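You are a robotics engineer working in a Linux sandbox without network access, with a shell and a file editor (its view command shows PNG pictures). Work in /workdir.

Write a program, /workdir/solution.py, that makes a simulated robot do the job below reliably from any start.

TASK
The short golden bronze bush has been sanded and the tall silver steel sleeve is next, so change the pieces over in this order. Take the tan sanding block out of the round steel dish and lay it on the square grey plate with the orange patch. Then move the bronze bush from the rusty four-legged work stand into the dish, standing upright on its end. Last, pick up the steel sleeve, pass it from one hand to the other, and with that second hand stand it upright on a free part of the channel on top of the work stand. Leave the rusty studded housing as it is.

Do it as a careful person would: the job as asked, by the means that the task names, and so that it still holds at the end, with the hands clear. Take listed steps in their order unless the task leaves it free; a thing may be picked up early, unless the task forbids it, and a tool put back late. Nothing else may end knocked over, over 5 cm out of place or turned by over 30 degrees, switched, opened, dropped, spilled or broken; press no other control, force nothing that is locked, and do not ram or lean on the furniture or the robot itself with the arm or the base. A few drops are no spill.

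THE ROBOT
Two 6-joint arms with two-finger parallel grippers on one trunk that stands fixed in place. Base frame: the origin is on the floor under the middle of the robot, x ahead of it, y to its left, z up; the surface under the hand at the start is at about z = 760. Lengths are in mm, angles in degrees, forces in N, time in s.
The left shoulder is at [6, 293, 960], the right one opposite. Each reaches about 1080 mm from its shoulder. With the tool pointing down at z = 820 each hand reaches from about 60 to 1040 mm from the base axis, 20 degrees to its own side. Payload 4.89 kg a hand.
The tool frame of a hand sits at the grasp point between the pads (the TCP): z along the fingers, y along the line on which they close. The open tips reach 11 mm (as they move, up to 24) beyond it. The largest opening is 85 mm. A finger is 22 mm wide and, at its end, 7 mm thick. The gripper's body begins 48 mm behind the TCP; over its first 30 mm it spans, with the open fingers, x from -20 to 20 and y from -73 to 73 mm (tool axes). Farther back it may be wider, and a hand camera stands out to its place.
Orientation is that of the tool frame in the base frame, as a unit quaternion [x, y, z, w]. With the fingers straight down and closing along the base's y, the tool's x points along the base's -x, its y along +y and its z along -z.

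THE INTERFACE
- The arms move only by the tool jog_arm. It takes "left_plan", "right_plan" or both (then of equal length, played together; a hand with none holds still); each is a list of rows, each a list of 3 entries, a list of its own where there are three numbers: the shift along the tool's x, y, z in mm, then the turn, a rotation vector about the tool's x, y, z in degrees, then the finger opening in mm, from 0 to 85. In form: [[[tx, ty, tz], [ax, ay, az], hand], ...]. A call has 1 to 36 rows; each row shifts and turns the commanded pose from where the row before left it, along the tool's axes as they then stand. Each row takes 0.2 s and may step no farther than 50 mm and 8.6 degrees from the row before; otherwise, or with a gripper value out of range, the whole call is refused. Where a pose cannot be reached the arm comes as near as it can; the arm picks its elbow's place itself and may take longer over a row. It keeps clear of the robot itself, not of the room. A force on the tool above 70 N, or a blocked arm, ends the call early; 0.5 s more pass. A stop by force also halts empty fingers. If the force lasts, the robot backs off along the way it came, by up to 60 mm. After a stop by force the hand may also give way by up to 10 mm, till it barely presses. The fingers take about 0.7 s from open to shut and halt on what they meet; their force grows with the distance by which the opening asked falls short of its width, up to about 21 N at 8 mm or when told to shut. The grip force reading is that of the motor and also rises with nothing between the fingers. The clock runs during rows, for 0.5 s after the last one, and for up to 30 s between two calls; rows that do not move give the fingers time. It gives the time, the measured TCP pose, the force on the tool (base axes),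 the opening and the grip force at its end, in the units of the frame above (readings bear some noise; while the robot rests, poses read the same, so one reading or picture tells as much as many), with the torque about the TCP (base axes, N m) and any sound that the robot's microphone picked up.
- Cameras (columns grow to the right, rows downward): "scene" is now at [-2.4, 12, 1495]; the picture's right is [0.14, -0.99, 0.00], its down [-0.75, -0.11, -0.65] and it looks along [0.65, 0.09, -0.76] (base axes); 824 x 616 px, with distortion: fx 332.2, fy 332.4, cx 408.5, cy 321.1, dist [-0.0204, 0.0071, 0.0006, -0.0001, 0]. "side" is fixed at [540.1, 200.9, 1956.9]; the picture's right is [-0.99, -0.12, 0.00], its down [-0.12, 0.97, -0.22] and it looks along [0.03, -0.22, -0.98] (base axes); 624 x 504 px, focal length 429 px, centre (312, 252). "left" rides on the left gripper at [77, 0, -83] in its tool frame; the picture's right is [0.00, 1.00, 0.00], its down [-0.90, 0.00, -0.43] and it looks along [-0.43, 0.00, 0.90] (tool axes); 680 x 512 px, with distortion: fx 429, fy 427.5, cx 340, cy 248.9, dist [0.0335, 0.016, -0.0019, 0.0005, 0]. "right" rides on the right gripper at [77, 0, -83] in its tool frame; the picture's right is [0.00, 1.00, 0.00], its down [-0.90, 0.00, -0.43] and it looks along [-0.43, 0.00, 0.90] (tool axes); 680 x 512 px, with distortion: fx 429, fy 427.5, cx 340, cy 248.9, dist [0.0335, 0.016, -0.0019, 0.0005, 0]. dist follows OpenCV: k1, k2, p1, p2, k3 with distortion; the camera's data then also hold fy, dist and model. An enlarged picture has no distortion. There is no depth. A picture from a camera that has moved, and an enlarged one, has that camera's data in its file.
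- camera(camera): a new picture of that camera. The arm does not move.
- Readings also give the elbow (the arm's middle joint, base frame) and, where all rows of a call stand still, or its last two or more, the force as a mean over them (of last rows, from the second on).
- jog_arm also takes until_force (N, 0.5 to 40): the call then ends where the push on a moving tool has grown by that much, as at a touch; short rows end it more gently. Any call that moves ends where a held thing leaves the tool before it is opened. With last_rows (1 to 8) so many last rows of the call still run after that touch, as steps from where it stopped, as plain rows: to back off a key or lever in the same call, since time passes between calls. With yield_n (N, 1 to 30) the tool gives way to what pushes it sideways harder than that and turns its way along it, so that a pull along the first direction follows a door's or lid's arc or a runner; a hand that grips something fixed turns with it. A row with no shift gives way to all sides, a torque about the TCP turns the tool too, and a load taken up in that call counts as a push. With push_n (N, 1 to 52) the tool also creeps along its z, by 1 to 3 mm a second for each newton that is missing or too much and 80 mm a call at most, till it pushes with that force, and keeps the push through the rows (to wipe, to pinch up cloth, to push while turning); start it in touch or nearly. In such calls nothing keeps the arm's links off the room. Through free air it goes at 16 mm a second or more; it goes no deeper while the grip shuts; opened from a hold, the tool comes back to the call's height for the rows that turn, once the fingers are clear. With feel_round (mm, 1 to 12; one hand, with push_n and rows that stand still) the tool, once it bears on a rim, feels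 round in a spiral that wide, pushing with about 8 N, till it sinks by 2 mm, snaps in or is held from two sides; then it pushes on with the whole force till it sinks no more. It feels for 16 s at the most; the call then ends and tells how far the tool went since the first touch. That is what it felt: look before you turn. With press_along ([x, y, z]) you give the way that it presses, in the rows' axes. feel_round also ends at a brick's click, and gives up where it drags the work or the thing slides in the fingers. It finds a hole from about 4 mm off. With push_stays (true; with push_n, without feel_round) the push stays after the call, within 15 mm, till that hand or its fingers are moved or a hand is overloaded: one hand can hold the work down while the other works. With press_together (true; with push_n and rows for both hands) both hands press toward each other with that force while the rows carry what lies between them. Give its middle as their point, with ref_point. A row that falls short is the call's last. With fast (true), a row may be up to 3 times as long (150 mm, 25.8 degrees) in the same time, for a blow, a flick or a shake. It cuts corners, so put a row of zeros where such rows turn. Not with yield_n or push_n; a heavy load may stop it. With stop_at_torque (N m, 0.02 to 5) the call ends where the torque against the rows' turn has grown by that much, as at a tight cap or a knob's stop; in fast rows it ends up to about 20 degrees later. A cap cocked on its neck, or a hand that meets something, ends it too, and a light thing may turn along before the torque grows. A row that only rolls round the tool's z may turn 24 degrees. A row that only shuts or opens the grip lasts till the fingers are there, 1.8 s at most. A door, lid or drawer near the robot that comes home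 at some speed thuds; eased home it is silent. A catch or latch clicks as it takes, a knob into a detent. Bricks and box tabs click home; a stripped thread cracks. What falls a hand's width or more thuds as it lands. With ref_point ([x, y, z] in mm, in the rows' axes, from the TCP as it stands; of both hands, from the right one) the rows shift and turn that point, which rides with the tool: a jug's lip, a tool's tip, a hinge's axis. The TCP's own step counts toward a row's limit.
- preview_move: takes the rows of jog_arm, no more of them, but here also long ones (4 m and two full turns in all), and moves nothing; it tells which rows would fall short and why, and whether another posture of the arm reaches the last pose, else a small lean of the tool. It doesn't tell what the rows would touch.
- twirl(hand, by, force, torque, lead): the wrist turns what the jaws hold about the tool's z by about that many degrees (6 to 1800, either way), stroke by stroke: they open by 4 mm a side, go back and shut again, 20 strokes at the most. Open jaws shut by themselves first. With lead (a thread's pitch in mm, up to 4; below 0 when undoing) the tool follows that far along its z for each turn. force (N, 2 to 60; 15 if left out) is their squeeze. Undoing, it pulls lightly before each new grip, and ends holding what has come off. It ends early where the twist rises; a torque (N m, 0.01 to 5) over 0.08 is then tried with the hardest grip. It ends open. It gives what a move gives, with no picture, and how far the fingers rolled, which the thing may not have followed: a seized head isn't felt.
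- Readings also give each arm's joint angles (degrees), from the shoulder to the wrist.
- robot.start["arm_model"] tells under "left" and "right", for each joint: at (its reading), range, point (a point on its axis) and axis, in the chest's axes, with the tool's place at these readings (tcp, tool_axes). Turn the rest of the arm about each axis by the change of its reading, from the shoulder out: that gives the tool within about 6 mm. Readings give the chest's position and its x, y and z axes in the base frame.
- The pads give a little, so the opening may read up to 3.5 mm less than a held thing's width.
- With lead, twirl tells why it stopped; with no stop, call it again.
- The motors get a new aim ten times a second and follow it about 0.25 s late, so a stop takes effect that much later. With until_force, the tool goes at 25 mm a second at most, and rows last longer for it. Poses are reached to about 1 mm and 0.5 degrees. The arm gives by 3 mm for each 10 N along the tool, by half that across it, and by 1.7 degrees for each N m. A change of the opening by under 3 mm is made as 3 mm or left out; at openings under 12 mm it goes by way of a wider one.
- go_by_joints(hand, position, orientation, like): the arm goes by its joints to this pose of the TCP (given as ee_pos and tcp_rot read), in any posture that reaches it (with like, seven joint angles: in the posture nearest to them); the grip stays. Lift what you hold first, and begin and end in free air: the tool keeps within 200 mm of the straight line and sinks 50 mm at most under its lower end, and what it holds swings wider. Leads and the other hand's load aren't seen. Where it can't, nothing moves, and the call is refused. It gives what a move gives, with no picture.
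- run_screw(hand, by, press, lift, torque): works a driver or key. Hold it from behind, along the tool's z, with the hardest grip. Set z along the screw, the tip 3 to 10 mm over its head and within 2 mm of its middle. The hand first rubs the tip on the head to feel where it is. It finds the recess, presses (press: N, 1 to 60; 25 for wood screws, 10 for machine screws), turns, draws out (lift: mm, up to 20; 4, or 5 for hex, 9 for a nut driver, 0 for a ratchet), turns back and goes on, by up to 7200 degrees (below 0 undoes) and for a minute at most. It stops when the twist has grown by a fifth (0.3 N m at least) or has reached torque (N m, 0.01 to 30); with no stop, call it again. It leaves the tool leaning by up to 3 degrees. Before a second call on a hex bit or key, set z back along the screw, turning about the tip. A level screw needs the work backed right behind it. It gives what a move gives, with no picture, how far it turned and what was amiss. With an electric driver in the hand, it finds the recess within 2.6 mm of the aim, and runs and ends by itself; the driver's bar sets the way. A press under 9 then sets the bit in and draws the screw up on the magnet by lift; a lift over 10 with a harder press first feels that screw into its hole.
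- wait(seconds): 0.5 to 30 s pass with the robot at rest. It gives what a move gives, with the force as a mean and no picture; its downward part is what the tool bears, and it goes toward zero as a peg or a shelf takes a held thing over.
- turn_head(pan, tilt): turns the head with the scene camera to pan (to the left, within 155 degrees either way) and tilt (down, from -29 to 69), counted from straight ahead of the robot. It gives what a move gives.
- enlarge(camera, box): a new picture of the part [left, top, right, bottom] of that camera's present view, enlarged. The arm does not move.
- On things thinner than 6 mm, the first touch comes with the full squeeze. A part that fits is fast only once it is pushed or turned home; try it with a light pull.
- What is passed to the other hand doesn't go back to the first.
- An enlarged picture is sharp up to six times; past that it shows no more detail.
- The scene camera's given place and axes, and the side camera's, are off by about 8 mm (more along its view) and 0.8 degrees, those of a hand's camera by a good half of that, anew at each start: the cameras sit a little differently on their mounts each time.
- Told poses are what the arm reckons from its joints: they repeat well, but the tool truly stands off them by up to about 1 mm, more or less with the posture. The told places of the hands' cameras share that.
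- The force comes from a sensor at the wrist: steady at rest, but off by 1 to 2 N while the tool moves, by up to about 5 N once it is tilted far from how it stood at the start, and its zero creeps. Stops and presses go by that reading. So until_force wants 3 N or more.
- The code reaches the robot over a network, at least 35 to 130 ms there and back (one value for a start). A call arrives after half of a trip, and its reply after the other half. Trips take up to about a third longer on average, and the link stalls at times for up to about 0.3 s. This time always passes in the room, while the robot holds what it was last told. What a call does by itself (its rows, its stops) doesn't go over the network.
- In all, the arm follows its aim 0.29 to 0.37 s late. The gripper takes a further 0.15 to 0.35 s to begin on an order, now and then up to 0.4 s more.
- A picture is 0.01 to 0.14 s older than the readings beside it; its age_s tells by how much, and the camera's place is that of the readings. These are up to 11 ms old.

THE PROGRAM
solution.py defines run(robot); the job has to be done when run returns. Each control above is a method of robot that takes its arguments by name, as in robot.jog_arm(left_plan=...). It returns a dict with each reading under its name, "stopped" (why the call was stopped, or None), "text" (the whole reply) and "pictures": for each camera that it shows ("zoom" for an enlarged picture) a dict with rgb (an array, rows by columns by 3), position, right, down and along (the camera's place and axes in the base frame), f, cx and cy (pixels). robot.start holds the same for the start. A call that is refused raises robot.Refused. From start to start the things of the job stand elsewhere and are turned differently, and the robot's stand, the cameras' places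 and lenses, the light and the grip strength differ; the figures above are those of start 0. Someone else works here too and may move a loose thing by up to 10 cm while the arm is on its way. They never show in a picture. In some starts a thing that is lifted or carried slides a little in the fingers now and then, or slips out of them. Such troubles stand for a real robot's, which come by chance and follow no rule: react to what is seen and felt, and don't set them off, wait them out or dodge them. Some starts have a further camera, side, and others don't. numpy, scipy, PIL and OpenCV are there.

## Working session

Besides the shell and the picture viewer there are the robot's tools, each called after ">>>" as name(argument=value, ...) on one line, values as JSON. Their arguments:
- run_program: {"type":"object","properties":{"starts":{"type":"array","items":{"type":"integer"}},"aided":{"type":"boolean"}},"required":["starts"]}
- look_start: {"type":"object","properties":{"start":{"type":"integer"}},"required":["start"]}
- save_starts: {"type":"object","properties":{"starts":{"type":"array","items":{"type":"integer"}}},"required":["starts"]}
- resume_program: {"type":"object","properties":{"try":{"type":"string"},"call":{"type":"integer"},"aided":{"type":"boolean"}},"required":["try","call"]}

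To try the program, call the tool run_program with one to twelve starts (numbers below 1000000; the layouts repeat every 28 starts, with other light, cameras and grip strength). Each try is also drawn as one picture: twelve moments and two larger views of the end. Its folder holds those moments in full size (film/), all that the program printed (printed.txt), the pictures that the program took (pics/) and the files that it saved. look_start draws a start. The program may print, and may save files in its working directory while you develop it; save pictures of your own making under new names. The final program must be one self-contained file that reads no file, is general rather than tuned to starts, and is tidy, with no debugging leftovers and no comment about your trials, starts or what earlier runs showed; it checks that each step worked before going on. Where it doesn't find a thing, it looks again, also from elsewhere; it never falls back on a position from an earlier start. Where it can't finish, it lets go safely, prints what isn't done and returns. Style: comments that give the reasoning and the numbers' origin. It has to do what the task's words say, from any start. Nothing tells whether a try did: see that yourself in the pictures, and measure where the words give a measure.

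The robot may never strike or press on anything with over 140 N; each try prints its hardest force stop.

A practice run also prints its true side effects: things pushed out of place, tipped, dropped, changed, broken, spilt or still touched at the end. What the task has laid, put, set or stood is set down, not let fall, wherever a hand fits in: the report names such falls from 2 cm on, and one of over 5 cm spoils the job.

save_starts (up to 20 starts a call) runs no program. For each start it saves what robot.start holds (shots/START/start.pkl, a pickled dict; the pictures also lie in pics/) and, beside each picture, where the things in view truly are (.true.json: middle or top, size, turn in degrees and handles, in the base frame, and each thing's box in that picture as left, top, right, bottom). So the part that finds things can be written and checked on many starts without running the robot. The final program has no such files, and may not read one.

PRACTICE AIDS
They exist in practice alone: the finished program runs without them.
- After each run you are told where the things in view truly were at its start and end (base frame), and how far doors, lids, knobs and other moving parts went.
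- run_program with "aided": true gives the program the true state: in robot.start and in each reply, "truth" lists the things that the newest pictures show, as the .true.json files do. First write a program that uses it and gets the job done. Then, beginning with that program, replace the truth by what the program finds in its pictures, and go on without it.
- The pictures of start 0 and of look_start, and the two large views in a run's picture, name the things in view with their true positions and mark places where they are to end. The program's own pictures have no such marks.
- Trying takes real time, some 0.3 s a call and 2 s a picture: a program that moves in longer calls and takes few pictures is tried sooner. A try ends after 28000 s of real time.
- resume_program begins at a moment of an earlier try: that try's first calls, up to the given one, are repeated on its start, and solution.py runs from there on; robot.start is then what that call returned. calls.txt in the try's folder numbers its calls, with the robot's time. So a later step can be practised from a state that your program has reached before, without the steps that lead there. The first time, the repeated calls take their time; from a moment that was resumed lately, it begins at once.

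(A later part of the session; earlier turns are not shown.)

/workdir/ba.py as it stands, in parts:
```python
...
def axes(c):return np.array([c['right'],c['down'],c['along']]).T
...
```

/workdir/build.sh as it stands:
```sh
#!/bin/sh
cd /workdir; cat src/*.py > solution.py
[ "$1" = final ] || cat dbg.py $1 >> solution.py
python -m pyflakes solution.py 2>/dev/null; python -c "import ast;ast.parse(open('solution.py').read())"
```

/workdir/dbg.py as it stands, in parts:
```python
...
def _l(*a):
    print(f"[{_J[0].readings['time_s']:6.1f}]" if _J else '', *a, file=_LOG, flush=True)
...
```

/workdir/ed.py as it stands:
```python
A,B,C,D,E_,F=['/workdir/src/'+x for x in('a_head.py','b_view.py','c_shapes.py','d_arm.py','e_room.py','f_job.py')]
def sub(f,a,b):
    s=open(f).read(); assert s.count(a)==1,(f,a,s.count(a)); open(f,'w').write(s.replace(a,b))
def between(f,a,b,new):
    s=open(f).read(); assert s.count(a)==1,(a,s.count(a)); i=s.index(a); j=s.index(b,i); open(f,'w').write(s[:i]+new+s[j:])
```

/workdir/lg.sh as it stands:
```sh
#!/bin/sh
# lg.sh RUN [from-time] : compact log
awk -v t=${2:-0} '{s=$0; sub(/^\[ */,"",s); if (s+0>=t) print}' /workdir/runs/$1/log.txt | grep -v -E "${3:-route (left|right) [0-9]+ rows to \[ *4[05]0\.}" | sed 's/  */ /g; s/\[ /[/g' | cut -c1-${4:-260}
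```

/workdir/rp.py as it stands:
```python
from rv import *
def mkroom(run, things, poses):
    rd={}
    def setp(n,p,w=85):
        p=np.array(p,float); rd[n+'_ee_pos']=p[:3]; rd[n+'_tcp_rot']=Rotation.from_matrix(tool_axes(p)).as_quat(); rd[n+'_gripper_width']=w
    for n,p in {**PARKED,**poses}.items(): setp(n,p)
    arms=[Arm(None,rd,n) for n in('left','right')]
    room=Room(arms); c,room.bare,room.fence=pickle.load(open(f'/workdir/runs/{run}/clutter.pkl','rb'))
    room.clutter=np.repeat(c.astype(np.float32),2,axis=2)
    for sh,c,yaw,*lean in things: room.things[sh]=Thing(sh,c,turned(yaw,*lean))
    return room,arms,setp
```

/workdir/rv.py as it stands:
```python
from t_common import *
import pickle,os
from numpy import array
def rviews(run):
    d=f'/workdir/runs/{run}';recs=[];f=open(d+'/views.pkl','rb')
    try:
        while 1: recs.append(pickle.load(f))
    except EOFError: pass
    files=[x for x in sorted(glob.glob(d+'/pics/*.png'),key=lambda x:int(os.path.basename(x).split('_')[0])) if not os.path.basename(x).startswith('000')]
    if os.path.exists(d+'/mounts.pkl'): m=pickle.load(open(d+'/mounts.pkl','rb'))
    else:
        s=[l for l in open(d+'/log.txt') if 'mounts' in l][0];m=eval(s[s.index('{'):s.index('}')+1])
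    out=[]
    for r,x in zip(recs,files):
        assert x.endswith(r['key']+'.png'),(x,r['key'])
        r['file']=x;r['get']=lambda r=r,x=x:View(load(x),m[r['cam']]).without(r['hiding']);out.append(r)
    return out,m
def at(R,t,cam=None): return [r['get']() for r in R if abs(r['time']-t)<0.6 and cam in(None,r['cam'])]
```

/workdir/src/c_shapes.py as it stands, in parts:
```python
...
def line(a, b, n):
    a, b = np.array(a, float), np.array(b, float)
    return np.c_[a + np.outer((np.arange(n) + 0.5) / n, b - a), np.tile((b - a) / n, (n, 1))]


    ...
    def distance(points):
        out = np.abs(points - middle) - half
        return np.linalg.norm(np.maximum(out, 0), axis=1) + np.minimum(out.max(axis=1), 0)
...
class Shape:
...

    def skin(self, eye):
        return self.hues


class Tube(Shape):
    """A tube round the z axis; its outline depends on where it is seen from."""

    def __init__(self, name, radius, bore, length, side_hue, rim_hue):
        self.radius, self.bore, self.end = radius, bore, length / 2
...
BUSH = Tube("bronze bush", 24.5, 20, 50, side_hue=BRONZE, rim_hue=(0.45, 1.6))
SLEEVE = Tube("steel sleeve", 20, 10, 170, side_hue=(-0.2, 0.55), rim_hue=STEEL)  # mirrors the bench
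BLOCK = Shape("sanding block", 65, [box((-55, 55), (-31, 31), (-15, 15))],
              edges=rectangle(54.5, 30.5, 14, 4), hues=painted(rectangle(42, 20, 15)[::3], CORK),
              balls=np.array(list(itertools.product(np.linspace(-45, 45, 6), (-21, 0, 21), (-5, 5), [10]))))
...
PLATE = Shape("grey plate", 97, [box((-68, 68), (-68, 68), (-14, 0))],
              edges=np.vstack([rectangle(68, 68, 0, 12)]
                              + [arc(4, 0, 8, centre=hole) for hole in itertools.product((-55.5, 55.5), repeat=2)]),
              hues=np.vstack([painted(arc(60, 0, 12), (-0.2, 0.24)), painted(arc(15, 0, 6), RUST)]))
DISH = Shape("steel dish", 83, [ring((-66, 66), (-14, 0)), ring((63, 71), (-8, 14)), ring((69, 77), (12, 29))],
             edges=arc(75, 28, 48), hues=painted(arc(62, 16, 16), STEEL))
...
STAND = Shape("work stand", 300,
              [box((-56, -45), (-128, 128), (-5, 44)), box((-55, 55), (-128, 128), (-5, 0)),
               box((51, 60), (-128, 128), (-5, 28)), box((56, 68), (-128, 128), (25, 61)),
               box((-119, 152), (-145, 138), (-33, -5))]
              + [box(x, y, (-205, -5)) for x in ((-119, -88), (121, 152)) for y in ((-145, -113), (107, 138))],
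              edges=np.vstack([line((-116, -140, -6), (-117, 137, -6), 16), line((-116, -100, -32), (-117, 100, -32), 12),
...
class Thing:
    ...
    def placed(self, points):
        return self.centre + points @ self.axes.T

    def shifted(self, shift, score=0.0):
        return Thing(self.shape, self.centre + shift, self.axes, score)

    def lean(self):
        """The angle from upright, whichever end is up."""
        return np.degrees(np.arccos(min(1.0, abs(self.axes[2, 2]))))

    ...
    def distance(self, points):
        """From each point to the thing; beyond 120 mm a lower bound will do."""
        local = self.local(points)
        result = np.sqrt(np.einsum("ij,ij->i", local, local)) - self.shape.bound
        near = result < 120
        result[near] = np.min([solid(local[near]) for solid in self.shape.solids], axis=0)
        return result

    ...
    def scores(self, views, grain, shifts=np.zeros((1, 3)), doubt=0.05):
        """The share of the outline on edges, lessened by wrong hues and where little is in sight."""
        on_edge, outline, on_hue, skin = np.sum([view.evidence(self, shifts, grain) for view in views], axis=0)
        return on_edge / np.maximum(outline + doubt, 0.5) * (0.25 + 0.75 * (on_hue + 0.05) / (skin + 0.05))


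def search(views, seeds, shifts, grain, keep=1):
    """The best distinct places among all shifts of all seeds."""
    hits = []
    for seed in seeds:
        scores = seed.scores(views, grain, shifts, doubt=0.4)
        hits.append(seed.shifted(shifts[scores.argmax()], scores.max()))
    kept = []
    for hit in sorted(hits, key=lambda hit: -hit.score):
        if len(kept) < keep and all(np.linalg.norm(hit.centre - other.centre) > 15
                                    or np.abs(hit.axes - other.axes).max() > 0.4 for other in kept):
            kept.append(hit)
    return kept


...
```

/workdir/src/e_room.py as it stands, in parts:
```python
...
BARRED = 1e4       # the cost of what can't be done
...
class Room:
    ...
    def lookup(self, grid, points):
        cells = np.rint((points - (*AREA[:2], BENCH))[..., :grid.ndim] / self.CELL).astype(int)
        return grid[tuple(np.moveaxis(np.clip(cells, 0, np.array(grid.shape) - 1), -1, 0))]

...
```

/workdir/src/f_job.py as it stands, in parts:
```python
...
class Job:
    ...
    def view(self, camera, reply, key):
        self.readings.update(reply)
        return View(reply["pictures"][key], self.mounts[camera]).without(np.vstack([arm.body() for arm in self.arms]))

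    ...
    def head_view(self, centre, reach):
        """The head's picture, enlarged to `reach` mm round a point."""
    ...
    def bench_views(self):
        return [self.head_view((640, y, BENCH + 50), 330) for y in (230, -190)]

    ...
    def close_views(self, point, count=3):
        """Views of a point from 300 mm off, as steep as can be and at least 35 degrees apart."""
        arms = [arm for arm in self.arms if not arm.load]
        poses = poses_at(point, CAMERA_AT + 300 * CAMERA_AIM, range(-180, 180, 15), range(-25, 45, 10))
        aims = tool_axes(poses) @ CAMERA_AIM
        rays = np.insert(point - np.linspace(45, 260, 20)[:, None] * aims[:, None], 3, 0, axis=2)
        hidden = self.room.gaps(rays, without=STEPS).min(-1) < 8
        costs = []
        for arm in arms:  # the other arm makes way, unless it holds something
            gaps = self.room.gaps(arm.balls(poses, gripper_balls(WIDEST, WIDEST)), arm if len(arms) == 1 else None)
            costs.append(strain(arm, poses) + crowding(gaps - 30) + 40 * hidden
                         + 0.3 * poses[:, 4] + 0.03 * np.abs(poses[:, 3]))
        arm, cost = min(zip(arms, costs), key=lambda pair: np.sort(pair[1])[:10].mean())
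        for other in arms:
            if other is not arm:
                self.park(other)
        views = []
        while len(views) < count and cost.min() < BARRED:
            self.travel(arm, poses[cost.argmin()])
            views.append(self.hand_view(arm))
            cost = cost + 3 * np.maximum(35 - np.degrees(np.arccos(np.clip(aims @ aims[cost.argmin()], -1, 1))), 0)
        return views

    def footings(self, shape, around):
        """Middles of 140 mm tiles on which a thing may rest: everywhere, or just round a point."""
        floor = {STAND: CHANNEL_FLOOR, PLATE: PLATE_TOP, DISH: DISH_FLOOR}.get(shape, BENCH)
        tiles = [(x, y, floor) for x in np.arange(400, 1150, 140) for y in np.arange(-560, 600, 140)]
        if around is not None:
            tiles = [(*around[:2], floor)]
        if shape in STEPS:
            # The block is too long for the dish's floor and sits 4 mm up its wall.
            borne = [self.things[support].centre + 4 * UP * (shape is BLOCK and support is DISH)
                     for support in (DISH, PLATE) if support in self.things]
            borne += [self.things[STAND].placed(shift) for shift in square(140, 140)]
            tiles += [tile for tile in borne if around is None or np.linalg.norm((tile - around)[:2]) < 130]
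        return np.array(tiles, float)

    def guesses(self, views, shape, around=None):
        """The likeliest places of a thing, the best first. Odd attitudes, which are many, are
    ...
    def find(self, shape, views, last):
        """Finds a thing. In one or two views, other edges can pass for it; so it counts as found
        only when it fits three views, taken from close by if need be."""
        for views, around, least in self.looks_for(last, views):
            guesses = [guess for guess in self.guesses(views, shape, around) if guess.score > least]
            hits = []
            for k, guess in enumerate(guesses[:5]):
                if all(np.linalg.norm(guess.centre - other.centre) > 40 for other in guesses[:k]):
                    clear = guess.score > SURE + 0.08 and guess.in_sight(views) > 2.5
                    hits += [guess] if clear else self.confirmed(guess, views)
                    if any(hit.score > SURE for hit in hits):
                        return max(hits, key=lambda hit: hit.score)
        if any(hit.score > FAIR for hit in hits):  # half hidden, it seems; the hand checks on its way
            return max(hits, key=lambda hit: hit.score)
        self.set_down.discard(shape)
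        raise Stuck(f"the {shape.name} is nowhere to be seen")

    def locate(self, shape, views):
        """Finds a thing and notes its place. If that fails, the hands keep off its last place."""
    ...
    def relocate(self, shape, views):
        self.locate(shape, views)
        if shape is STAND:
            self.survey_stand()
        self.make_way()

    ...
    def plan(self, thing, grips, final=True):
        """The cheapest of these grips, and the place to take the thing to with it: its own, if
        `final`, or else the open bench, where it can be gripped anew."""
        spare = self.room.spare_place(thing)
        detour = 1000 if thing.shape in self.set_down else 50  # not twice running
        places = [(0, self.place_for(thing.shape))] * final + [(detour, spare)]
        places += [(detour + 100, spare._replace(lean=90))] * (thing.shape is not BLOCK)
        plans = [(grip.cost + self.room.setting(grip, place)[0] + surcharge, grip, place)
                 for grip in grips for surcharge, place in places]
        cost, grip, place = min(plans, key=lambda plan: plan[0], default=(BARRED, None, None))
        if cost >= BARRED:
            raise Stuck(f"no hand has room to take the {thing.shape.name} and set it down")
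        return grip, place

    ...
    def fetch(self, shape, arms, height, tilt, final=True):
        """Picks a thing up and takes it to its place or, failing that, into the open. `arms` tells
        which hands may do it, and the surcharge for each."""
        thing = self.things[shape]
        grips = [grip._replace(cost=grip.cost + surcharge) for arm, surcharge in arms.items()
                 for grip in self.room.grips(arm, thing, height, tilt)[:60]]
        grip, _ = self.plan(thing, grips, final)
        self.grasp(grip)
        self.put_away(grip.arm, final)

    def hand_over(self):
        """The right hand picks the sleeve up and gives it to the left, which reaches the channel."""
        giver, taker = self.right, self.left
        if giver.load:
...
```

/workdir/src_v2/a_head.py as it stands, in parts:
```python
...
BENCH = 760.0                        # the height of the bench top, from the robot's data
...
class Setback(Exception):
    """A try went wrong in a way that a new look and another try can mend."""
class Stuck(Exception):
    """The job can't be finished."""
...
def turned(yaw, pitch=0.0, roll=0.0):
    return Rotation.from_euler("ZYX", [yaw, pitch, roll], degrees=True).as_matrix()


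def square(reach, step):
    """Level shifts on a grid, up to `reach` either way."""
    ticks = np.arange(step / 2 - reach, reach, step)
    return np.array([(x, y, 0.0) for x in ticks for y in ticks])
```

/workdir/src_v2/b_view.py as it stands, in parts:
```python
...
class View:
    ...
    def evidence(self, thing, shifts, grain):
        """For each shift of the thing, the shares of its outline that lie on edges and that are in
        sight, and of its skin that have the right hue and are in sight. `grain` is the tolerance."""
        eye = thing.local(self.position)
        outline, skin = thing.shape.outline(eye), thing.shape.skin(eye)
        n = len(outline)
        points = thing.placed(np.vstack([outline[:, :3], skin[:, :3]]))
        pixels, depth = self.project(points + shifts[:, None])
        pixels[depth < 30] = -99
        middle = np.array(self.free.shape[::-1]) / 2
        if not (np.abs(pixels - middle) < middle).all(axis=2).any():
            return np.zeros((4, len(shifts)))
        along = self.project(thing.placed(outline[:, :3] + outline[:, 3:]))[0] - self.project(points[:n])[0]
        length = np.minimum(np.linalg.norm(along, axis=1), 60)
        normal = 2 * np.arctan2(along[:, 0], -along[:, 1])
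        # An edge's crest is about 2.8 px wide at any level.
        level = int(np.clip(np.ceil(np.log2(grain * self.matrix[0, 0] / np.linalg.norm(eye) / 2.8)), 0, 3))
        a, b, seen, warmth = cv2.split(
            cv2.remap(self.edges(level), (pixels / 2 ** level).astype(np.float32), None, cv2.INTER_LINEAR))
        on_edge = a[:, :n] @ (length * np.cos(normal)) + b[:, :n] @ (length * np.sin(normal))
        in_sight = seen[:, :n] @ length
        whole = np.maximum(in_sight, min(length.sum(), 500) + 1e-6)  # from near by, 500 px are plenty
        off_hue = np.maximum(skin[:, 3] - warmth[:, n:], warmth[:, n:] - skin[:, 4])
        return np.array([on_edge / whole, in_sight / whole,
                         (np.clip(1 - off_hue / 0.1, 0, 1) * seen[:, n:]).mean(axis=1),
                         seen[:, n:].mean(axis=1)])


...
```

```bash
cd /workdir && rm -rf src_v3 && cp -r src src_v3 && python - <<'E'
from ed import *
# 1. partial outlines don't add up over views
sub(C,'''        on_edge, outline, on_hue, skin = np.sum([view.evidence(self, shifts, grain) for view in views], axis=0)
        return on_edge / np.maximum(outline + doubt, 0.5) * (0.25 + 0.75 * (on_hue + 0.05) / (skin + 0.05))
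''','''        evidence = np.array([view.evidence(self, shifts, grain) for view in views])
        on_edge, outline, on_hue, skin = evidence.sum(axis=0)
        enough = np.minimum(2 * (evidence[:, 1].max(axis=0) + doubt), 1)  # one view must show half of it
        return enough * on_edge / (outline + doubt) * (0.25 + 0.75 * (on_hue + 0.05) / (skin + 0.05))
''')
# 4. edge-on
sub(B,'''        if not (np.abs(pixels - middle) < middle).all(axis=2).any():
''','''        if thing.shape.edge_on(eye) or not (np.abs(pixels - middle) < middle).all(axis=2).any():
''')
sub(C,'''    def skin(self, eye):
        return self.hues

''','''    def skin(self, eye):
        return self.hues

    def edge_on(self, eye):
        """The block's outline is its top face; from low down that is a line, and fits any line."""
        return self is BLOCK and eye[2] < 0.35 * np.linalg.norm(eye)

''')
# head views take in the top of the stand
sub(F,"return [self.head_view((640, y, BENCH + 50), 330) for y in (230, -190)]",
      "return [self.head_view((650, y, BENCH + 90), 360) for y in (230, -190)]")
# 3. no repeats
sub(F,'''            cost = cost + 3 * np.maximum(35 - np.degrees(np.arccos(np.clip(aims @ aims[cost.argmin()], -1, 1))), 0)
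''','''            apart = np.degrees(np.arccos(np.clip(aims @ aims[cost.argmin()], -1, 1)))
            cost = cost + 3 * np.maximum(35 - apart, 0) + BARRED * (apart < 8)
''')
sub(F,'''"""Views of a point from 300 mm off, as steep as can be and at least 35 degrees apart."""''',
      '''"""Views of a point from 300 mm off: steep, and 35 degrees apart where there is room."""''')
# 5. the block never comes near the stand
sub(F,'''            borne += [self.things[STAND].placed(shift) for shift in square(140, 140)]
''','''            if shape is not BLOCK:  # which never comes near the stand
                borne += [self.things[STAND].placed(shift) for shift in square(140, 140)]
''')
# 6. nearer guesses first
sub(F,'''            hits = []
            for k, guess in enumerate(guesses[:5]):
''','''            if last:  # of guesses that fit about as well, the nearer is the likelier
                guesses.sort(key=lambda guess: np.linalg.norm(guess.centre - last.centre) / 3000 - guess.score)
            hits = []
            for k, guess in enumerate(guesses[:5]):
''')
# no room: look again first
sub(F,'''        if cost >= BARRED:
            raise Stuck(f"no hand has room to take the {thing.shape.name} and set it down")
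''','''        if cost >= BARRED:
            raise Setback(f"no hand has room to take the {thing.shape.name} and set it down")
''')
sub(F,'''        grip, _ = self.plan(thing, grips, final)
''','''        try:
            grip, _ = self.plan(thing, grips, final)
        except Setback:  # it may have been misjudged
            self.missed.setdefault(shape, []).append(thing.centre)
            self.relocate(shape, self.close_views(thing.centre))
            raise
''')
E
grep -n "def search" -A14 src/c_shapes.py | head -20; cat t_find.py | head -60
```

```text
190:def search(views, seeds, shifts, grain, keep=1):
191-    """The best distinct places among all shifts of all seeds."""
192-    hits = []
193-    for seed in seeds:
194-        scores = seed.scores(views, grain, shifts, doubt=0.4)
195-        hits.append(seed.shifted(shifts[scores.argmax()], scores.max()))
196-    kept = []
197-    for hit in sorted(hits, key=lambda hit: -hit.score):
198-        if len(kept) < keep and all(np.linalg.norm(hit.centre - other.centre) > 15
199-                                    or np.abs(hit.axes - other.axes).max() > 0.4 for other in kept):
200-            kept.append(hit)
201-    return kept
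202-
203-
204-def fit(views, thing, slides=(EAST, NORTH), spins=(), grains=(3.0, 1.0)):
from t_common import *
import pickle
M={};ims=[]
for s in(0,3,8,11,23):
    fs=[f for f in sorted(glob.glob(f'runs/010_start{s}/pics/*.png')) if '000_' not in f]
    V=[pic(f) for f in fs];T=truth(s);M[s],n=calibrate(V,[v.cam for v in V]);H=V[3:5];o=[n]
    T['stand']=dict(c=T['bush']['c']+[18,-67,-25],yaw=15);T['plate']['c'][2]=774
    for shape,key,z,yaws,st in[(STAND,'stand',965,range(-45,46,3),7),(DISH,'dish',774,[0],5),(PLATE,'plate',774,range(0,90,6),5),(SLEEVE,'sleeve',845,[0],4)]:
        t=time.time()
        W=H if len(yaws)>1 else V
        c=search(W,[Thing(shape,p,turned(y)) for p in tiles(330,-560,1100,560,z,70) for y in yaws],square(70,st),st,4);t1=time.time()-t
        f=[fit(V,h,spins=[UP] if len(yaws)>1 else ()) for h in c];b=max(f,key=lambda h:h.score)
        print(s,key,f'{t1:.1f} {time.time()-t-t1:.1f}s',np.round([h.score for h in c],2).tolist(),np.round([h.score for h in f],2).tolist(),b.centre-T[key]['c'],round((bearing(b.axes[:,0])-T[key]['yaw']+45)%90-45,1) if len(yaws)>1 else '')
        if key=='stand':
            S=b
            c=search(V,[Thing(HOUSING,S.placed(np.array([k*17,0,72])),S.axes@turned(0,k*24)) for k in(-1,1)],np.array([(u,v,0) for u in range(-12,13,3) for v in range(-130,131,3)])@S.axes.T,3,2)
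            print('   housing',[(S.local(h.centre).round(1).tolist(),round(float(h.score),2)) for h in [fit(V,h) for h in c]])
        if s==8 and key in('plate','dish'): ims+=[draw(v,[b],crop=(b.centre,100)) for v in sorted(V,key=lambda v:-b.in_sight([v]))[:4]]
pickle.dump(M,open('mounts.pkl','wb'))
mont(ims,4,'pics/m1.png')
```

```bash
cd /workdir && python - <<'E'
from ed import *
sub(F,'''        self.set_down.discard(shape)
        self.setbacks = 0
''','''        self.set_down.discard(shape)
        self.missed.pop(shape, None)
        self.setbacks = 0
''')
E
cat > e5.py <<'E'
from rp import *
def t_(t): return f"{t.centre} lean{t.lean():.0f} s{t.score:.2f}"
def job(run,things):
    room,arms,setp=mkroom(run,things,{})
    j=Job.__new__(Job); j.room=room; j.things=room.things; j.missed={}; return j
for run,dx,dy,plate,shape,times in (('020_start20',-50,50,(466,-277,774,47),BLOCK,[121.6]),('020_start21',0,100,(517,-249,774,84),BLOCK,[155.1]),('020_start24',0,0,(444,-402,774,-2),BLOCK,[164.3]),('020_start19',0,0,(462,-341,774,83),SLEEVE,[367.4])):
    j=job(run,[(STAND,(951+dx,40+dy,965),15),(DISH,(580+dx,dy,774),0),(PLATE,plate[:3],plate[3])])
    R,m=rviews(run)
    for t in times:
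        V=at(R,t,'scene')[:2]
        print(run,[t_(h) for h in j.guesses(V,shape)[:4]])
E
python e5.py
```

```text
020_start20 ['[ 476.4 -221.7  789. ] lean0 s0.64', '[ 616.9 -141.8  775. ] lean0 s0.33', '[906.6 164.  775. ] lean0 s0.31', '[434.3  32.4 775. ] lean0 s0.24']
020_start21 ['[ 535.2 -135.9  775. ] lean0 s0.44', '[729.  331.1 775. ] lean0 s0.40', '[ 738.7 -160.1  775. ] lean0 s0.35', '[ 749.8 -136.1  775. ] lean0 s0.29']
020_start24 ['[728.9 233.9 775. ] lean0 s0.37', '[629.5 320.4 775. ] lean0 s0.37', '[776.7 272.4 775. ] lean0 s0.35', '[503.8 -94.3 775. ] lean0 s0.33']
020_start19 ['[1040.   108.3  985. ] lean90 s0.75', '[1011.7   87.8  985. ] lean90 s0.47', '[1033.1   67.4  985. ] lean90 s0.47', '[1057.1   42.9  985. ] lean90 s0.37']
```

```bash
cd /workdir && cat > inj_move.py <<'E'

# ---- practice only: misplaces the program's belief, as if a thing had been moved
_seen = set()
def _rng(self):
    if not hasattr(self, '_r'):
        self._r = np.random.default_rng(int(abs(self.robot.start['left_ee_pos'][0] * 10 + self.robot.start['right_ee_pos'][1] * 70)))
    return self._r
def _shift(self, shapes):
    if shapes[0] in _seen: return np.zeros(3)
    _seen.add(shapes[0]); r = _rng(self); t = self.things[shapes[0]]
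    for _ in range(200):
        d = turned(r.uniform(0, 360))[:, 0] * r.uniform(25, 100)
        if shapes[0] is BUSH: d = self.things[STAND].axes[:, 1] * r.uniform(18, 30); break
        p = np.r_[(t.centre + d)[:2], BENCH + 10]
        if min([self.room.lookup(self.room.bare, p)] + [o.distance(p[None])[0] for s, o in self.things.items() if s not in shapes]) > (60 if shapes[0] is SLEEVE else 85): break
    for s in shapes: self.things[s] = self.things[s].shifted(d)
    _l('INJECT move', shapes[0].name, d); print('INJECT move', shapes[0].name, d)
    return d
_f, _h, _p = Job.fetch, Job.hand_over, Job.put
def _f2(self, shape, *a, **k):
    if shape is BLOCK and _rng(self).random() < 0.6: _shift(self, [BLOCK, DISH])
    elif shape is BLOCK: _seen.add(BLOCK)
    elif shape is BUSH: _shift(self, [BUSH])
    return _f(self, shape, *a, **k)
def _h2(self):
    if not self.right.load: _shift(self, [SLEEVE])
    return _h(self)
def _p2(self, arm, place):
    if place.support in (DISH, PLATE):
        place = place._replace(spot=place.spot + _shift(self, [place.support]))
    return _p(self, arm, place)
Job.fetch, Job.hand_over, Job.put = _f2, _h2, _p2
E
./build.sh inj_move.py
```

```text
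(no output)
```

>>> run_program(starts=[18,19,20,21,24,26])

```text
start 18: the program ran to its end; ended at 443 s after 208 calls; force stops 0; side effects: none; picture: runs/021_start18/film.png
truly, at the start (base frame, mm): sanding block middle [580.0, 0.0, 793.0], turned -90.0 degrees; motor base plate middle [443.0, -315.0, 767.0], turned -106.0 degrees; bronze bush middle [933.0, 107.0, 990.0], turned -90.0 degrees; nut dish top [580.0, 0.0, 774.0], turned -90.0 degrees; shaft sleeve middle [405.0, 143.0, 845.0], turned -65.0 degrees; work stand channel top [951.0, 40.0, 965.0], turned -75.0 degrees; lattice gate middle [576.0, -686.0, 1183.0], turned to 0.0 degrees (shut 32.0, open -35.0)
truly, at the end (base frame, mm): sanding block middle [443.0, -315.0, 789.0], turned -120.0 degrees; motor base plate middle [443.0, -315.0, 767.0], turned -106.0 degrees; bronze bush middle [579.0, 1.0, 799.0], turned -29.0 degrees; nut dish top [580.0, 0.0, 774.0], turned -90.0 degrees; shaft sleeve middle [939.0, 106.0, 1051.0], turned -4.0 degrees; lattice gate middle [576.0, -686.0, 1183.0], turned to 0.0 degrees (shut 32.0, open -35.0); slatted gate leaf middle [464.0, -741.0, 1186.0], turned to 0.0 degrees (shut 0.0, open 170.0)
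truly, parts that move: lattice gate turns from 32 (shut) to -35 (open) degrees: 0 at the start, 0 to 0 on the way, 0 at the end; slatted gate leaf turns from 0 (shut) to 170 (open) degrees: 0 at the start, 0 to 0 on the way, 0 at the end
INJECT move grey plate [ 0.2 30.3  0. ]
Trying again: the grey plate isn't where it was.
INJECT move bronze bush [-6.3 23.3  0. ]
Trying again: the bronze bush isn't where it was.
INJECT move steel dish [61.6  8.7  0. ]
Trying again: the steel dish isn't where it was.
INJECT move steel sleeve [ 11.3 -64.3   0. ]
Trying again: the steel sleeve isn't where it was.
Done: the block is on the plate, the bush in the dish and the sleeve on the channel.

start 19: the program ran to its end; ended at 485 s after 236 calls; force stops 0; side effects: none; picture: runs/021_start19/film.png
truly, at the start (base frame, mm): sanding block middle [580.0, 0.0, 793.0], turned -90.0 degrees; motor base plate middle [462.0, -341.0, 767.0], turned 173.0 degrees; bronze bush middle [933.0, 107.0, 990.0], turned -90.0 degrees; nut dish top [580.0, 0.0, 774.0], turned -90.0 degrees; shaft sleeve middle [571.0, 214.0, 845.0], turned 99.0 degrees; lattice gate middle [577.0, -686.0, 1183.0], turned to 0.0 degrees (shut 32.0, open -35.0)
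truly, at the end (base frame, mm): sanding block middle [463.0, -340.0, 789.0], turned -130.0 degrees; motor base plate middle [462.0, -341.0, 767.0], turned 173.0 degrees; bronze bush middle [579.0, 0.0, 799.0], turned -30.0 degrees; nut dish top [581.0, 0.0, 774.0], turned -90.0 degrees; shaft sleeve middle [934.0, 107.0, 1050.0], turned -176.0 degrees; work stand channel top [951.0, 40.0, 965.0], turned -75.0 degrees; lattice gate middle [577.0, -686.0, 1183.0], turned to 0.0 degrees (shut 32.0, open -35.0); slatted gate leaf middle [464.0, -741.0, 1186.0], turned to 0.0 degrees (shut 0.0, open 170.0)
truly, parts that move: lattice gate turns from 32 (shut) to -35 (open) degrees: 0 at the start, 0 to 0 on the way, 0 at the end; slatted gate leaf turns from 0 (shut) to 170 (open) degrees: 0 at the start, 0 to 0 on the way, 0 at the end
INJECT move sanding block [-79.9  43.9   0. ]
Trying again: the sanding block isn't where it was.
INJECT move grey plate [19.3 29.8  0. ]
Trying again: the grey plate isn't where it was.
INJECT move bronze bush [-7.8 28.8  0. ]
Trying again: the bronze bush isn't where it was.
INJECT move steel dish [-25.  -17.5   0. ]
Trying again: the steel dish isn't where it was.
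INJECT move steel sleeve [24.4 20.9  0. ]
Trying again: the steel sleeve isn't where it was.
Done: the block is on the plate, the bush in the dish and the sleeve on the channel.

start 20: the program ran to its end; ended at 244 s after 114 calls; force stops 0; side effects: none; picture: runs/021_start20/film.png
truly, at the start (base frame, mm): sanding block middle [530.0, 50.0, 793.0], turned -90.0 degrees; motor base plate middle [466.0, -277.0, 767.0], turned -43.0 degrees; bronze bush middle [883.0, 157.0, 990.0], turned -90.0 degrees; nut dish top [530.0, 50.0, 774.0], turned -90.0 degrees; shaft sleeve middle [515.0, 354.0, 845.0], turned 108.0 degrees
truly, at the end (base frame, mm): sanding block middle [470.0, -114.0, 775.0], turned -110.0 degrees; motor base plate middle [466.0, -277.0, 767.0], turned -43.0 degrees; bronze bush middle [883.0, 157.0, 990.0], turned -90.0 degrees; nut dish top [530.0, 50.0, 774.0], turned -90.0 degrees; shaft sleeve middle [515.0, 354.0, 845.0], turned 108.0 degrees; lattice gate middle [526.0, -636.0, 1183.0], turned to 0.0 degrees (shut 32.0, open -35.0); slatted gate leaf middle [414.0, -691.0, 1186.0], turned to 0.0 degrees (shut 0.0, open 170.0)
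truly, parts that move: lattice gate turns from 32 (shut) to -35 (open) degrees: 0 at the start, 0 to 0 on the way, 0 at the end; slatted gate leaf turns from 0 (shut) to 170 (open) degrees: 0 at the start, 0 to 0 on the way, 0 at the end
INJECT move grey plate [ 60.6 -15.8   0. ]
Trying again: the left hand fell short of its aim.
Trying again: the left hand fell short of its aim.
Trying again: the left hand fell short of its aim.
Trying again: the right hand fell short of its aim.
Trying again: the right hand fell short of its aim.
Trying again: the right hand fell short of its aim.
Trying again: the right hand fell short of its aim.
Trying again: the right hand fell short of its aim.
Can't finish: too many tries went wrong.
Not done: lay the sanding block on the grey plate.
Not done: stand the bronze bush in the dish.
Not done: pass the steel sleeve from hand to hand and stand it on the channel.

start 21: the program crashed; ended at 109 s after 51 calls; force stops 0; side effects: sanding block is still touched; picture: runs/021_start21/film.png
truly, at the start (base frame, mm): sanding block middle [580.0, 100.0, 793.0], turned -90.0 degrees; motor base plate middle [517.0, -249.0, 767.0], turned 174.0 degrees; bronze bush middle [933.0, 207.0, 990.0], turned -90.0 degrees; nut dish top [580.0, 100.0, 774.0], turned -90.0 degrees; shaft sleeve middle [503.0, 387.0, 845.0], turned -105.0 degrees; work stand channel top [951.0, 140.0, 965.0], turned -75.0 degrees; lattice gate middle [576.0, -586.0, 1183.0], turned to 0.0 degrees (shut 32.0, open -35.0)
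truly, at the end (base frame, mm): sanding block middle [543.0, -119.0, 814.0], turned -90.0 degrees; motor base plate middle [517.0, -249.0, 767.0], turned 174.0 degrees; bronze bush middle [933.0, 207.0, 990.0], turned -90.0 degrees; nut dish top [580.0, 100.0, 774.0], turned -90.0 degrees; shaft sleeve middle [503.0, 387.0, 845.0], turned -105.0 degrees; work stand channel top [951.0, 140.0, 965.0], turned -75.0 degrees; yellow cold chisel middle [721.0, -135.0, 771.0], turned 62.0 degrees; steel parts dish middle [580.0, 100.0, 781.0], turned -90.0 degrees; brass slug middle [753.0, -251.0, 761.0], turned -90.0 degrees; rust flake middle [737.0, 55.0, 761.0], turned -48.0 degrees; rust flake middle [772.0, 12.0, 761.0], turned 111.0 degrees; brass slug middle [791.0, -212.0, 761.0], turned -90.0 degrees; rust flake middle [813.0, -29.0, 761.0], turned -115.0 degrees; brass slug middle [840.0, -157.0, 761.0], turned -90.0 degrees; rust flake middle [781.0, 72.0, 761.0], turned -23.0 degrees; rust flake middle [821.0, 35.0, 761.0], turned 44.0 degrees
truly, parts that move: lattice gate turns from 32 (shut) to -35 (open) degrees: 0 at the start, 0 to 0 on the way, 0 at the end; slatted gate leaf turns from 0 (shut) to 170 (open) degrees: 0 at the start, 0 to 0 on the way, 0 at the end
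INJECT move grey plate [-66.7 -59.5   0. ]
Traceback (most recent call last):
  File "solution.py", line 1438, in run
    job.work()
    ~~~~~~~~^^
  File "solution.py", line 1410, in work
    if not self.advance():
           ~~~~~~~~~~~~^^
  File "solution.py", line 1402, in advance
    self.fetch(BLOCK, dict.fromkeys(self.arms, 0), 0, BLOCK_TILT)
    ~~~~~~~~~~^^^^^^^^^^^^^^^^^^^^^^^^^^^^^^^^^^^^^^^^^^^^^^^^^^^
  File "solution.py", line 1525, in _f2
    return _f(self, shape, *a, **k)
  File "solution.py", line 1322, in fetch
    self.put_away(grip.arm, final)
    ~~~~~~~~~~~~~^^^^^^^^^^^^^^^^^
  File "solution.py", line 1307, in put_away
    self.put(arm, self.plan(arm.held(), [self.grips[arm]], final)[1])
    ~~~~~~~~^^^^^^^^^^^^^^^^^^^^^^^^^^^^^^^^^^^^^^^^^^^^^^^^^^^^^^^^^
  File "solution.py", line 1532, in _p2
    return _p(self, arm, place)
  File "solution.py", line 1279, in put
    self.relocate(place.support, self.bench_views())
    ~~~~~~~~~~~~~^^^^^^^^^^^^^^^^^^^^^^^^^^^^^^^^^^^
  File "solution.py", line 1089, in relocate
    self.locate(shape, views)
    ~~~~~~~~~~~^^^^^^^^^^^^^^
  File "solution.py", line 1082, in locate
    thing = self.find(shape, views, last)
  File "solution.py", line 1070, in find
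    hits += [guess] if clear else self.confirmed(guess, views)
                                  ~~~~~~~~~~~~~~^^^^^^^^^^^^^^
  File "solution.py", line 1054, in confirmed
    hits = [hit for hit in self.guesses(close, guess.shape, guess.centre) if hit.in_sight(close) > 2.3]
                           ~~~~~~~~~~~~^^^^^^^^^^^^^^^^^^^^^^^^^^^^^^^^^^
  File "solution.py", line 1462, in g
    r = f(self, *a, **k)
  File "solution.py", line 1008, in guesses
    hits = search(views if shape in STEPS else views[:3], seeds, square(70, grain), grain, keep=8)
  File "solution.py", line 425, in search
    scores = seed.scores(views, grain, shifts, doubt=0.4)
  File "solution.py", line 416, in scores
    on_edge, outline, on_hue, skin = evidence.sum(axis=0)
    ^^^^^^^^^^^^^^^^^^^^^^^^^^^^^^
TypeError: cannot unpack non-iterable numpy.float64 object

start 24: the program ran to its end; ended at 522 s after 244 calls; force stops 0; side effects: none; picture: runs/021_start24/film.png
truly, at the start (base frame, mm): sanding block middle [580.0, 0.0, 793.0], turned -90.0 degrees; motor base plate middle [444.0, -402.0, 767.0], turned -92.0 degrees; bronze bush middle [933.0, 107.0, 990.0], turned -90.0 degrees; nut dish top [580.0, 0.0, 774.0], turned -90.0 degrees; shaft sleeve middle [533.0, 422.0, 845.0], turned -11.0 degrees; lattice gate middle [576.0, -686.0, 1183.0], turned to 0.0 degrees (shut 32.0, open -35.0)
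truly, at the end (base frame, mm): sanding block middle [444.0, -402.0, 789.0], turned -140.0 degrees; motor base plate middle [444.0, -402.0, 767.0], turned -92.0 degrees; bronze bush middle [581.0, -1.0, 799.0], turned -89.0 degrees; nut dish top [581.0, 0.0, 774.0], turned -90.0 degrees; shaft sleeve middle [930.0, 108.0, 1050.0], turned 44.0 degrees; lattice gate middle [576.0, -686.0, 1183.0], turned to 0.0 degrees (shut 32.0, open -35.0); slatted gate leaf middle [464.0, -741.0, 1186.0], turned to 0.0 degrees (shut 0.0, open 170.0)
truly, parts that move: lattice gate turns from 32 (shut) to -35 (open) degrees: 0 at the start, 0 to 0 on the way, 0 at the end; slatted gate leaf turns from 0 (shut) to 170 (open) degrees: 0 at the start, 0 to 0 on the way, 0 at the end
INJECT move sanding block [ 28.3 -80.2   0. ]
Trying again: the sanding block isn't where it was.
INJECT move grey plate [ 3.3 29.4  0. ]
Trying again: the grey plate isn't where it was.
INJECT move bronze bush [-5.9 21.9  0. ]
Trying again: the bronze bush isn't where it was.
INJECT move steel dish [-62.8 -20.7   0. ]
Trying again: the steel dish isn't where it was.
INJECT move steel sleeve [-28.8 -63.5   0. ]
Trying again: the steel sleeve isn't where it was.
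Done: the block is on the plate, the bush in the dish and the sleeve on the channel.

start 26: the program ran to its end; ended at 354 s after 181 calls; force stops 0; side effects: none; picture: runs/021_start26/film.png
truly, at the start (base frame, mm): sanding block middle [530.0, 100.0, 793.0], turned -90.0 degrees; motor base plate middle [437.0, -248.0, 767.0], turned -25.0 degrees; bronze bush middle [883.0, 207.0, 990.0], turned -90.0 degrees; nut dish top [530.0, 100.0, 774.0], turned -90.0 degrees; shaft sleeve middle [464.0, 409.0, 845.0], turned 45.0 degrees; work stand channel top [901.0, 140.0, 965.0], turned -75.0 degrees
truly, at the end (base frame, mm): sanding block middle [518.0, -113.0, 775.0], turned -90.0 degrees; motor base plate middle [437.0, -248.0, 767.0], turned -25.0 degrees; bronze bush middle [883.0, 207.0, 990.0], turned -90.0 degrees; nut dish top [530.0, 100.0, 774.0], turned -90.0 degrees; shaft sleeve middle [464.0, 409.0, 845.0], turned 45.0 degrees; work stand channel top [901.0, 140.0, 965.0], turned -75.0 degrees; lattice gate middle [527.0, -586.0, 1183.0], turned to 0.0 degrees (shut 32.0, open -35.0); slatted gate leaf middle [414.0, -641.0, 1186.0], turned to 0.0 degrees (shut 0.0, open 170.0)
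truly, parts that move: lattice gate turns from 32 (shut) to -35 (open) degrees: 0 at the start, 0 to 0 on the way, 0 at the end; slatted gate leaf turns from 0 (shut) to 170 (open) degrees: 0 at the start, 0 to 0 on the way, 0 at the end
INJECT move sanding block [-17.8  55.4   0. ]
Trying again: the sanding block isn't where it was.
INJECT move grey plate [ 35.4 -69.2   0. ]
Trying again: the left hand fell short of its aim.
Trying again: the left hand fell short of its aim.
Trying again: the left hand fell short of its aim.
Trying again: the right hand fell short of its aim.
Trying again: the right hand fell short of its aim.
Trying again: the right hand fell short of its aim.
Trying again: the right hand fell short of its aim.
Trying again: the right hand fell short of its aim.
Can't finish: too many tries went wrong.
Not done: lay the sanding block on the grey plate.
Not done: stand the bronze bush in the dish.
Not done: pass the steel sleeve from hand to hand and stand it on the channel.
```

```bash
cd /workdir && for s in 20 21; do echo == $s; ./lg.sh 021_start$s 96 "XXX" 250 | head -75; done
```

```text
== 20
[96.0] jog right 6 [531.1 66. 887.6 89.8 -10.1] w85.0 F[0.5 1.1 0.6] 
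[96.0] tracked 1v OK block[530.2 50. 792. ] lean0 yaw90 s0.78 d[-0.4 0.2 0. ] vis1.0 far0.78@1 
[98.2] jog right 6 [529.9 62.7 860.1 89.9 -9.7] w85.0 F[1.1 1. 0.2] 
[98.2] tracked 1v OK block[530.6 50.1 792. ] lean0 yaw90 s0.78 d[0.4 0. 0. ] vis1.0 far0.78@0 
[100.2] jog right 6 [530.8 57.1 833.8 89.8 -10.1] w85.0 F[0.4 0.6 0.6] 
[100.2] tracked 1v OK block[530.4 50.1 792. ] lean0 yaw90 s0.75 d[-0.1 0.1 0. ] vis1.0 far0.74@0 
[102.3] jog right 6 [530.5 53.7 808.9 89.8 -10.1] w85.0 F[-0.2 0.7 1.2] 
[102.3] tracked 1v OK block[530.4 49.7 792. ] lean0 yaw90 s0.72 d[-0.1 -0.3 0. ] vis1.0 far0.72@0 
[104.8] jog right 2 [530.5 53.8 809.9 89.8 -10.1] w62.1 F[0. 0.7 3.8] 
[104.8] plan 59 grey plate [465.6 -277.4 774. ] lean0 
[104.8] INJECT move grey plate [60.6 -15.8 0. ]
[106.4] jog right 4 [530.2 53.7 826.5 89.8 -10.1] w62.1 F[0.2 0.5 -0.4] 
[106.4] route right 16 rows to [526.2 -290.2 833.7 90. -10. ] gap [10. 26. 31. 31. 42. 29. 28. 28.] via [[530, 54, 834], [530, 50, 856], [530, 0, 866], [529, -54, 866], [528, -107, 861], [528, -155, 835], [527, -209, 834], [527, -263, 834]] 
[110.6] jog right 16 [524.9 -290.7 833.3 89.9 -10. ] w62.1 F[0.6 1.2 0. ] 
[110.6] check_load block[524.8 -293.8 813.7] lean1 yaw90 s0.00 in tool [-0.4 -0. 19.8] s0.49 
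[110.6] tracked 2v NO plate[537.8 -290.2 774. ] lean0 yaw47 s0.02 d[11.5 3. 0. ] vis2.0 far0.70@62 
[112.7] jog right 4 [524.6 -290.3 851. 89.9 -10. ] w62.1 F[1.3 0.3 -0.4] 
[112.7] route right 8 rows to [471.1 -113. 836.6 70. -10.4] gap [33. 33. 33. 33. 33. 30. 42. 44.] via [[518, -270, 842], [512, -247, 842], [505, -225, 842], [498, -202, 842], [491, -180, 842], [485, -158, 837], [478, -135, 837], [471, -113, 837]] 
[115.2] jog right 8 [471. -112.7 837.5 70. -10.2] w62.1 F[0.6 0.2 -0.6] 
[115.2] guesses 2v None plate[465.4 -277.3 774. ] lean0 yaw47 s0.65 | plate[721.6 -436.7 774. ] lean0 yaw-1 s0.32 | plate[722.2 -407.5 774. ] lean0 yaw-4 s0.31 (10.4s)
[115.2] route left 28 rows to [560.7 -251.8 941.2 -165. 15. ] gap [100. 100. 100. 94. 84. 100. 77. 54. 45. 53.] 
[132.6] jog left 28 [559.2 -251.3 939.5 -165.3 15.1] w85.0 F[0. 0.1 0. ] 
[132.6] route left 87 rows to [320.7 -238.5 897.4 -15. 35. ] gap [50. 7. 72. 11. 3. 4. -1. 0. 9.] 
[141.4] jog left 91 [528.8 -191. 1021. -132.5 20.4] w85.0 F[0.3 0.5 0.6] 
[141.4] SETBACK the left hand fell short of its aim
[145.0] check_load block[470. -117.1 818. ] lean2 yaw70 s0.00 in tool [0.9 -0. 19.9] s0.59 
[145.0] route left 38 rows to [450. 420. 1230. 0. 0.] gap [-1. 3. 9. 10. 44. 69. 89. 100. 100. 100.] 
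[149.8] jog left 38 [590.4 -190.1 1085.7 -121.2 18.2] w85.0 F[-0.8 0.4 0.4] 
[149.8] SETBACK the left hand fell short of its aim
[153.4] check_load block[470. -117.1 818. ] lean2 yaw70 s0.00 in tool [0.9 -0. 19.9] s0.59 
[153.4] route left 22 rows to [450. 420. 1230. 0. 0.] gap [66. 68. 69. 69. 67. 89. 100. 100. 100. 100. 100.] 
[158.9] jog left 22 [448.7 419.4 1230.9 0.2 0.3] w85.0 F[0.3 -0.1 -0.6] 
[158.9] tracked 2v OK stand[900.6 89.4 965. ] lean0 yaw15 s0.70 d[-0.6 -0.6 0. ] vis2.0 far0.70@1 
[158.9] tracked 2v OK dish[530.2 49.3 774. ] lean0 yaw0 s0.68 d[0.4 0.3 0. ] vis2.0 far0.68@1 
[158.9] tracked 2v OK bush[883.7 156.7 990. ] lean0 yaw0 s0.49 d[-0.1 -0.2 0. ] vis2.0 far0.49@0 
[158.9] plan 59 grey plate [526.2 -293.2 774. ] lean0 
[161.2] jog right 4 [471.6 -113. 855.3 70. -10.2] w62.1 F[0.2 1.4 -0.9] 
[161.2] route right 8 rows to [526.2 -288.1 836.2 90. -12.3] gap [46. 35. 33. 33. 33. 33. 34. 28.] via [[477, -132, 842], [484, -154, 842], [491, -177, 842], [498, -199, 842], [505, -222, 842], [512, -244, 842], [519, -266, 842], [526, -288, 836]] 
[163.7] jog right 8 [526. -288.7 837. 90. -12.6] w62.1 F[0.6 1.6 -1.2] 
[163.7] check_load block[525.9 -293.9 817.8] lean0 yaw90 s0.00 in tool [0.9 -0. 19.9] s0.48 
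[163.7] tracked 2v NO plate[535.7 -299.1 774. ] lean0 yaw47 s0.02 d[9.5 -5.9 0. ] vis2.0 far0.71@62 
[165.8] jog right 4 [525.9 -288.6 854.6 89.9 -12.6] w62.1 F[-0.4 0.9 -0.3] 
[165.8] route right 8 rows to [471.7 -111.2 836.2 70. -12.3] gap [34. 34. 34. 34. 29. 30. 42. 44.] via [[520, -269, 842], [513, -246, 842], [506, -224, 842], [499, -201, 842], [492, -179, 837], [486, -157, 836], [479, -134, 836], [472, -111, 836]] 
[168.4] jog right 8 [471.4 -110.6 836.1 70.1 -12.2] w62.1 F[-0.1 1.2 -1.3] 
[168.4] guesses 2v None plate[465.5 -277.4 774. ] lean0 yaw47 s0.66 | plate[1076.8 78.7 774. ] lean0 yaw15 s0.21 | plate[544.2 41.2 774. ] lean0 yaw14 s0.21 (10.9s)
[168.4] route left 28 rows to [560.8 -251.8 941.2 -165. 15. ] gap [100. 100. 100. 100. 94. 85. 80. 57. 50. 49.] 
[186.3] jog left 28 [560.1 -251.3 940.3 -165.1 15.1] w85.0 F[-0.4 0.2 0.1] 
[186.3] route left 90 rows to [320.7 -238.6 897.4 -15. 35. ] gap [46. 7. 59. 10. 2. 0. 7. 5. 37.] 
[196.6] jog left 93 [542.5 -221.3 1026.3 -147.7 17.7] w85.0 F[0. 0.6 0.7] 
[196.6] SETBACK the left hand fell short of its aim
[200.1] check_load block[469.8 -115.3 817.4] lean0 yaw70 s0.00 in tool [0.9 -0. 19.9] s0.55 
[200.1] plan 59 None [470. -116. 760.] lean0 
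[201.4] jog right 4 [471.5 -110.5 836.6 70.1 -12.2] w62.1 F[0. 1.7 -1.1] 
[201.4] SETBACK the right hand fell short of its aim
[205.0] check_load block[469.8 -115.3 817.4] lean0 yaw70 s0.00 in tool [0.9 -0. 19.9] s0.55 
[205.0] plan 59 None [470. -116. 760.] lean0 
[206.3] jog right 4 [471.5 -110.5 836.6 70.1 -12.2] w62.1 F[0.2 1.4 -1.1] 
[206.3] SETBACK the right hand fell short of its aim
[209.8] check_load block[469.8 -115.3 817.4] lean0 yaw70 s0.00 in tool [0.9 -0. 19.9] s0.55 
[209.8] plan 59 None [470. -116. 760.] lean0 
[211.1] jog right 4 [471.5 -110.5 836.6 70.1 -12.2] w62.1 F[0.1 1.4 -0.7] 
[211.1] SETBACK the right hand fell short of its aim
[214.7] check_load block[469.8 -115.3 817.4] lean0 yaw70 s0.00 in tool [0.9 -0. 19.9] s0.55 
[214.7] plan 59 None [470. -116. 760.] lean0 
[216.0] jog right 4 [471.5 -110.5 836.6 70.1 -12.2] w62.1 F[0.2 1.5 -0.6] 
[216.0] SETBACK the right hand fell short of its aim
[219.6] check_load block[469.8 -115.3 817.4] lean0 yaw70 s0.00 in tool [0.9 -0. 19.9] s0.55 
[219.6] plan 59 None [470. -116. 760.] lean0 
[220.9] jog right 4 [471.5 -110.5 836.6 70.1 -12.2] w62.1 F[0.3 1.2 -0.6] 
[220.9] SETBACK the right hand fell short of its aim
[220.9] route left 27 rows to [450. 420. 1230. 0. 0.] gap [27. 45. 69. 83. 90. 84. 100. 100. 100.] 
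[227.5] jog left 27 [445.3 420.5 1224.5 0.3 0.2] w85.0 F[1.3 -0.2 0.3] 
[227.5] plan 59 None [470. -116. 760.] lean0 
[229.1] jog right 4 [471.7 -110.5 854.7 70.1 -12.1] w62.1 F[0.3 2.3 -0.3] 
[229.1] route right 2 rows to [471.7 -111.2 819.2 70. -12.3] gap [44. 29.] via [[472, -111, 837], [472, -111, 819]] 
== 21
[97.0] jog right 2 [579.6 100.7 809.2 89.9 -5.1] w62.0 F[0.1 -0.3 2.9] 
[97.0] plan 61 grey plate [516.4 -247.7 774. ] lean0 
[97.0] INJECT move grey plate [-66.7 -59.5 0. ]
[98.7] jog right 4 [579.1 100.3 826.1 89.9 -5.1] w62.0 F[0.2 0. -0.6] 
[98.7] route right 19 rows to [450.1 -305.9 833.9 70. -4.6] gap [11. 26. 31. 31. 44. 47. 46. 28. 28. 28.] via [[579, 100, 834], [570, 71, 866], [545, -6, 866], [523, -78, 846], [499, -152, 834], [475, -229, 834], [450, -306, 834]] 
[103.6] jog right 19 [451.7 -306.1 834.4 70.3 -4.7] w62.0 F[0.3 -0.3 -0.5] 
[103.6] check_load block[452.5 -303.8 812.6] lean1 yaw70 s0.00 in tool [-4.2 0. 21.5] s0.56 
[103.6] tracked 2v NO plate[453.4 -296.1 774. ] lean0 yaw83 s0.01 d[3.8 11. 0. ] vis2.0 far0.53@88 
[106.0] jog right 4 [451.6 -305.6 852.7 70.4 -4.8] w62.0 F[0.2 0.1 -1.1] 
[106.0] route right 9 rows to [542. -118.1 838.8 90. -5.6] gap [31. 31. 31. 31. 31. 36. 46. 46. 46.] via [[461, -287, 842], [471, -266, 842], [481, -245, 842], [491, -223, 842], [501, -202, 842], [512, -181, 842], [522, -160, 839], [532, -139, 839], 
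[108.7] jog right 9 [543.1 -118.3 839.1 89.8 -5.3] w62.0 F[0.4 -0.1 -0.7] 
[108.7] guesses 2v None plate[516.2 -247.7 774. ] lean0 yaw-6 s0.63 | plate[516.2 -247.7 774. ] lean0 yaw84 s0.63 | plate[1061.7 -193.1 774. ] lean0 yaw12 s0.28 (10.0s)
[108.7] guesses RAISED TypeError('cannot unpack non-iterable numpy.float64 object')
```

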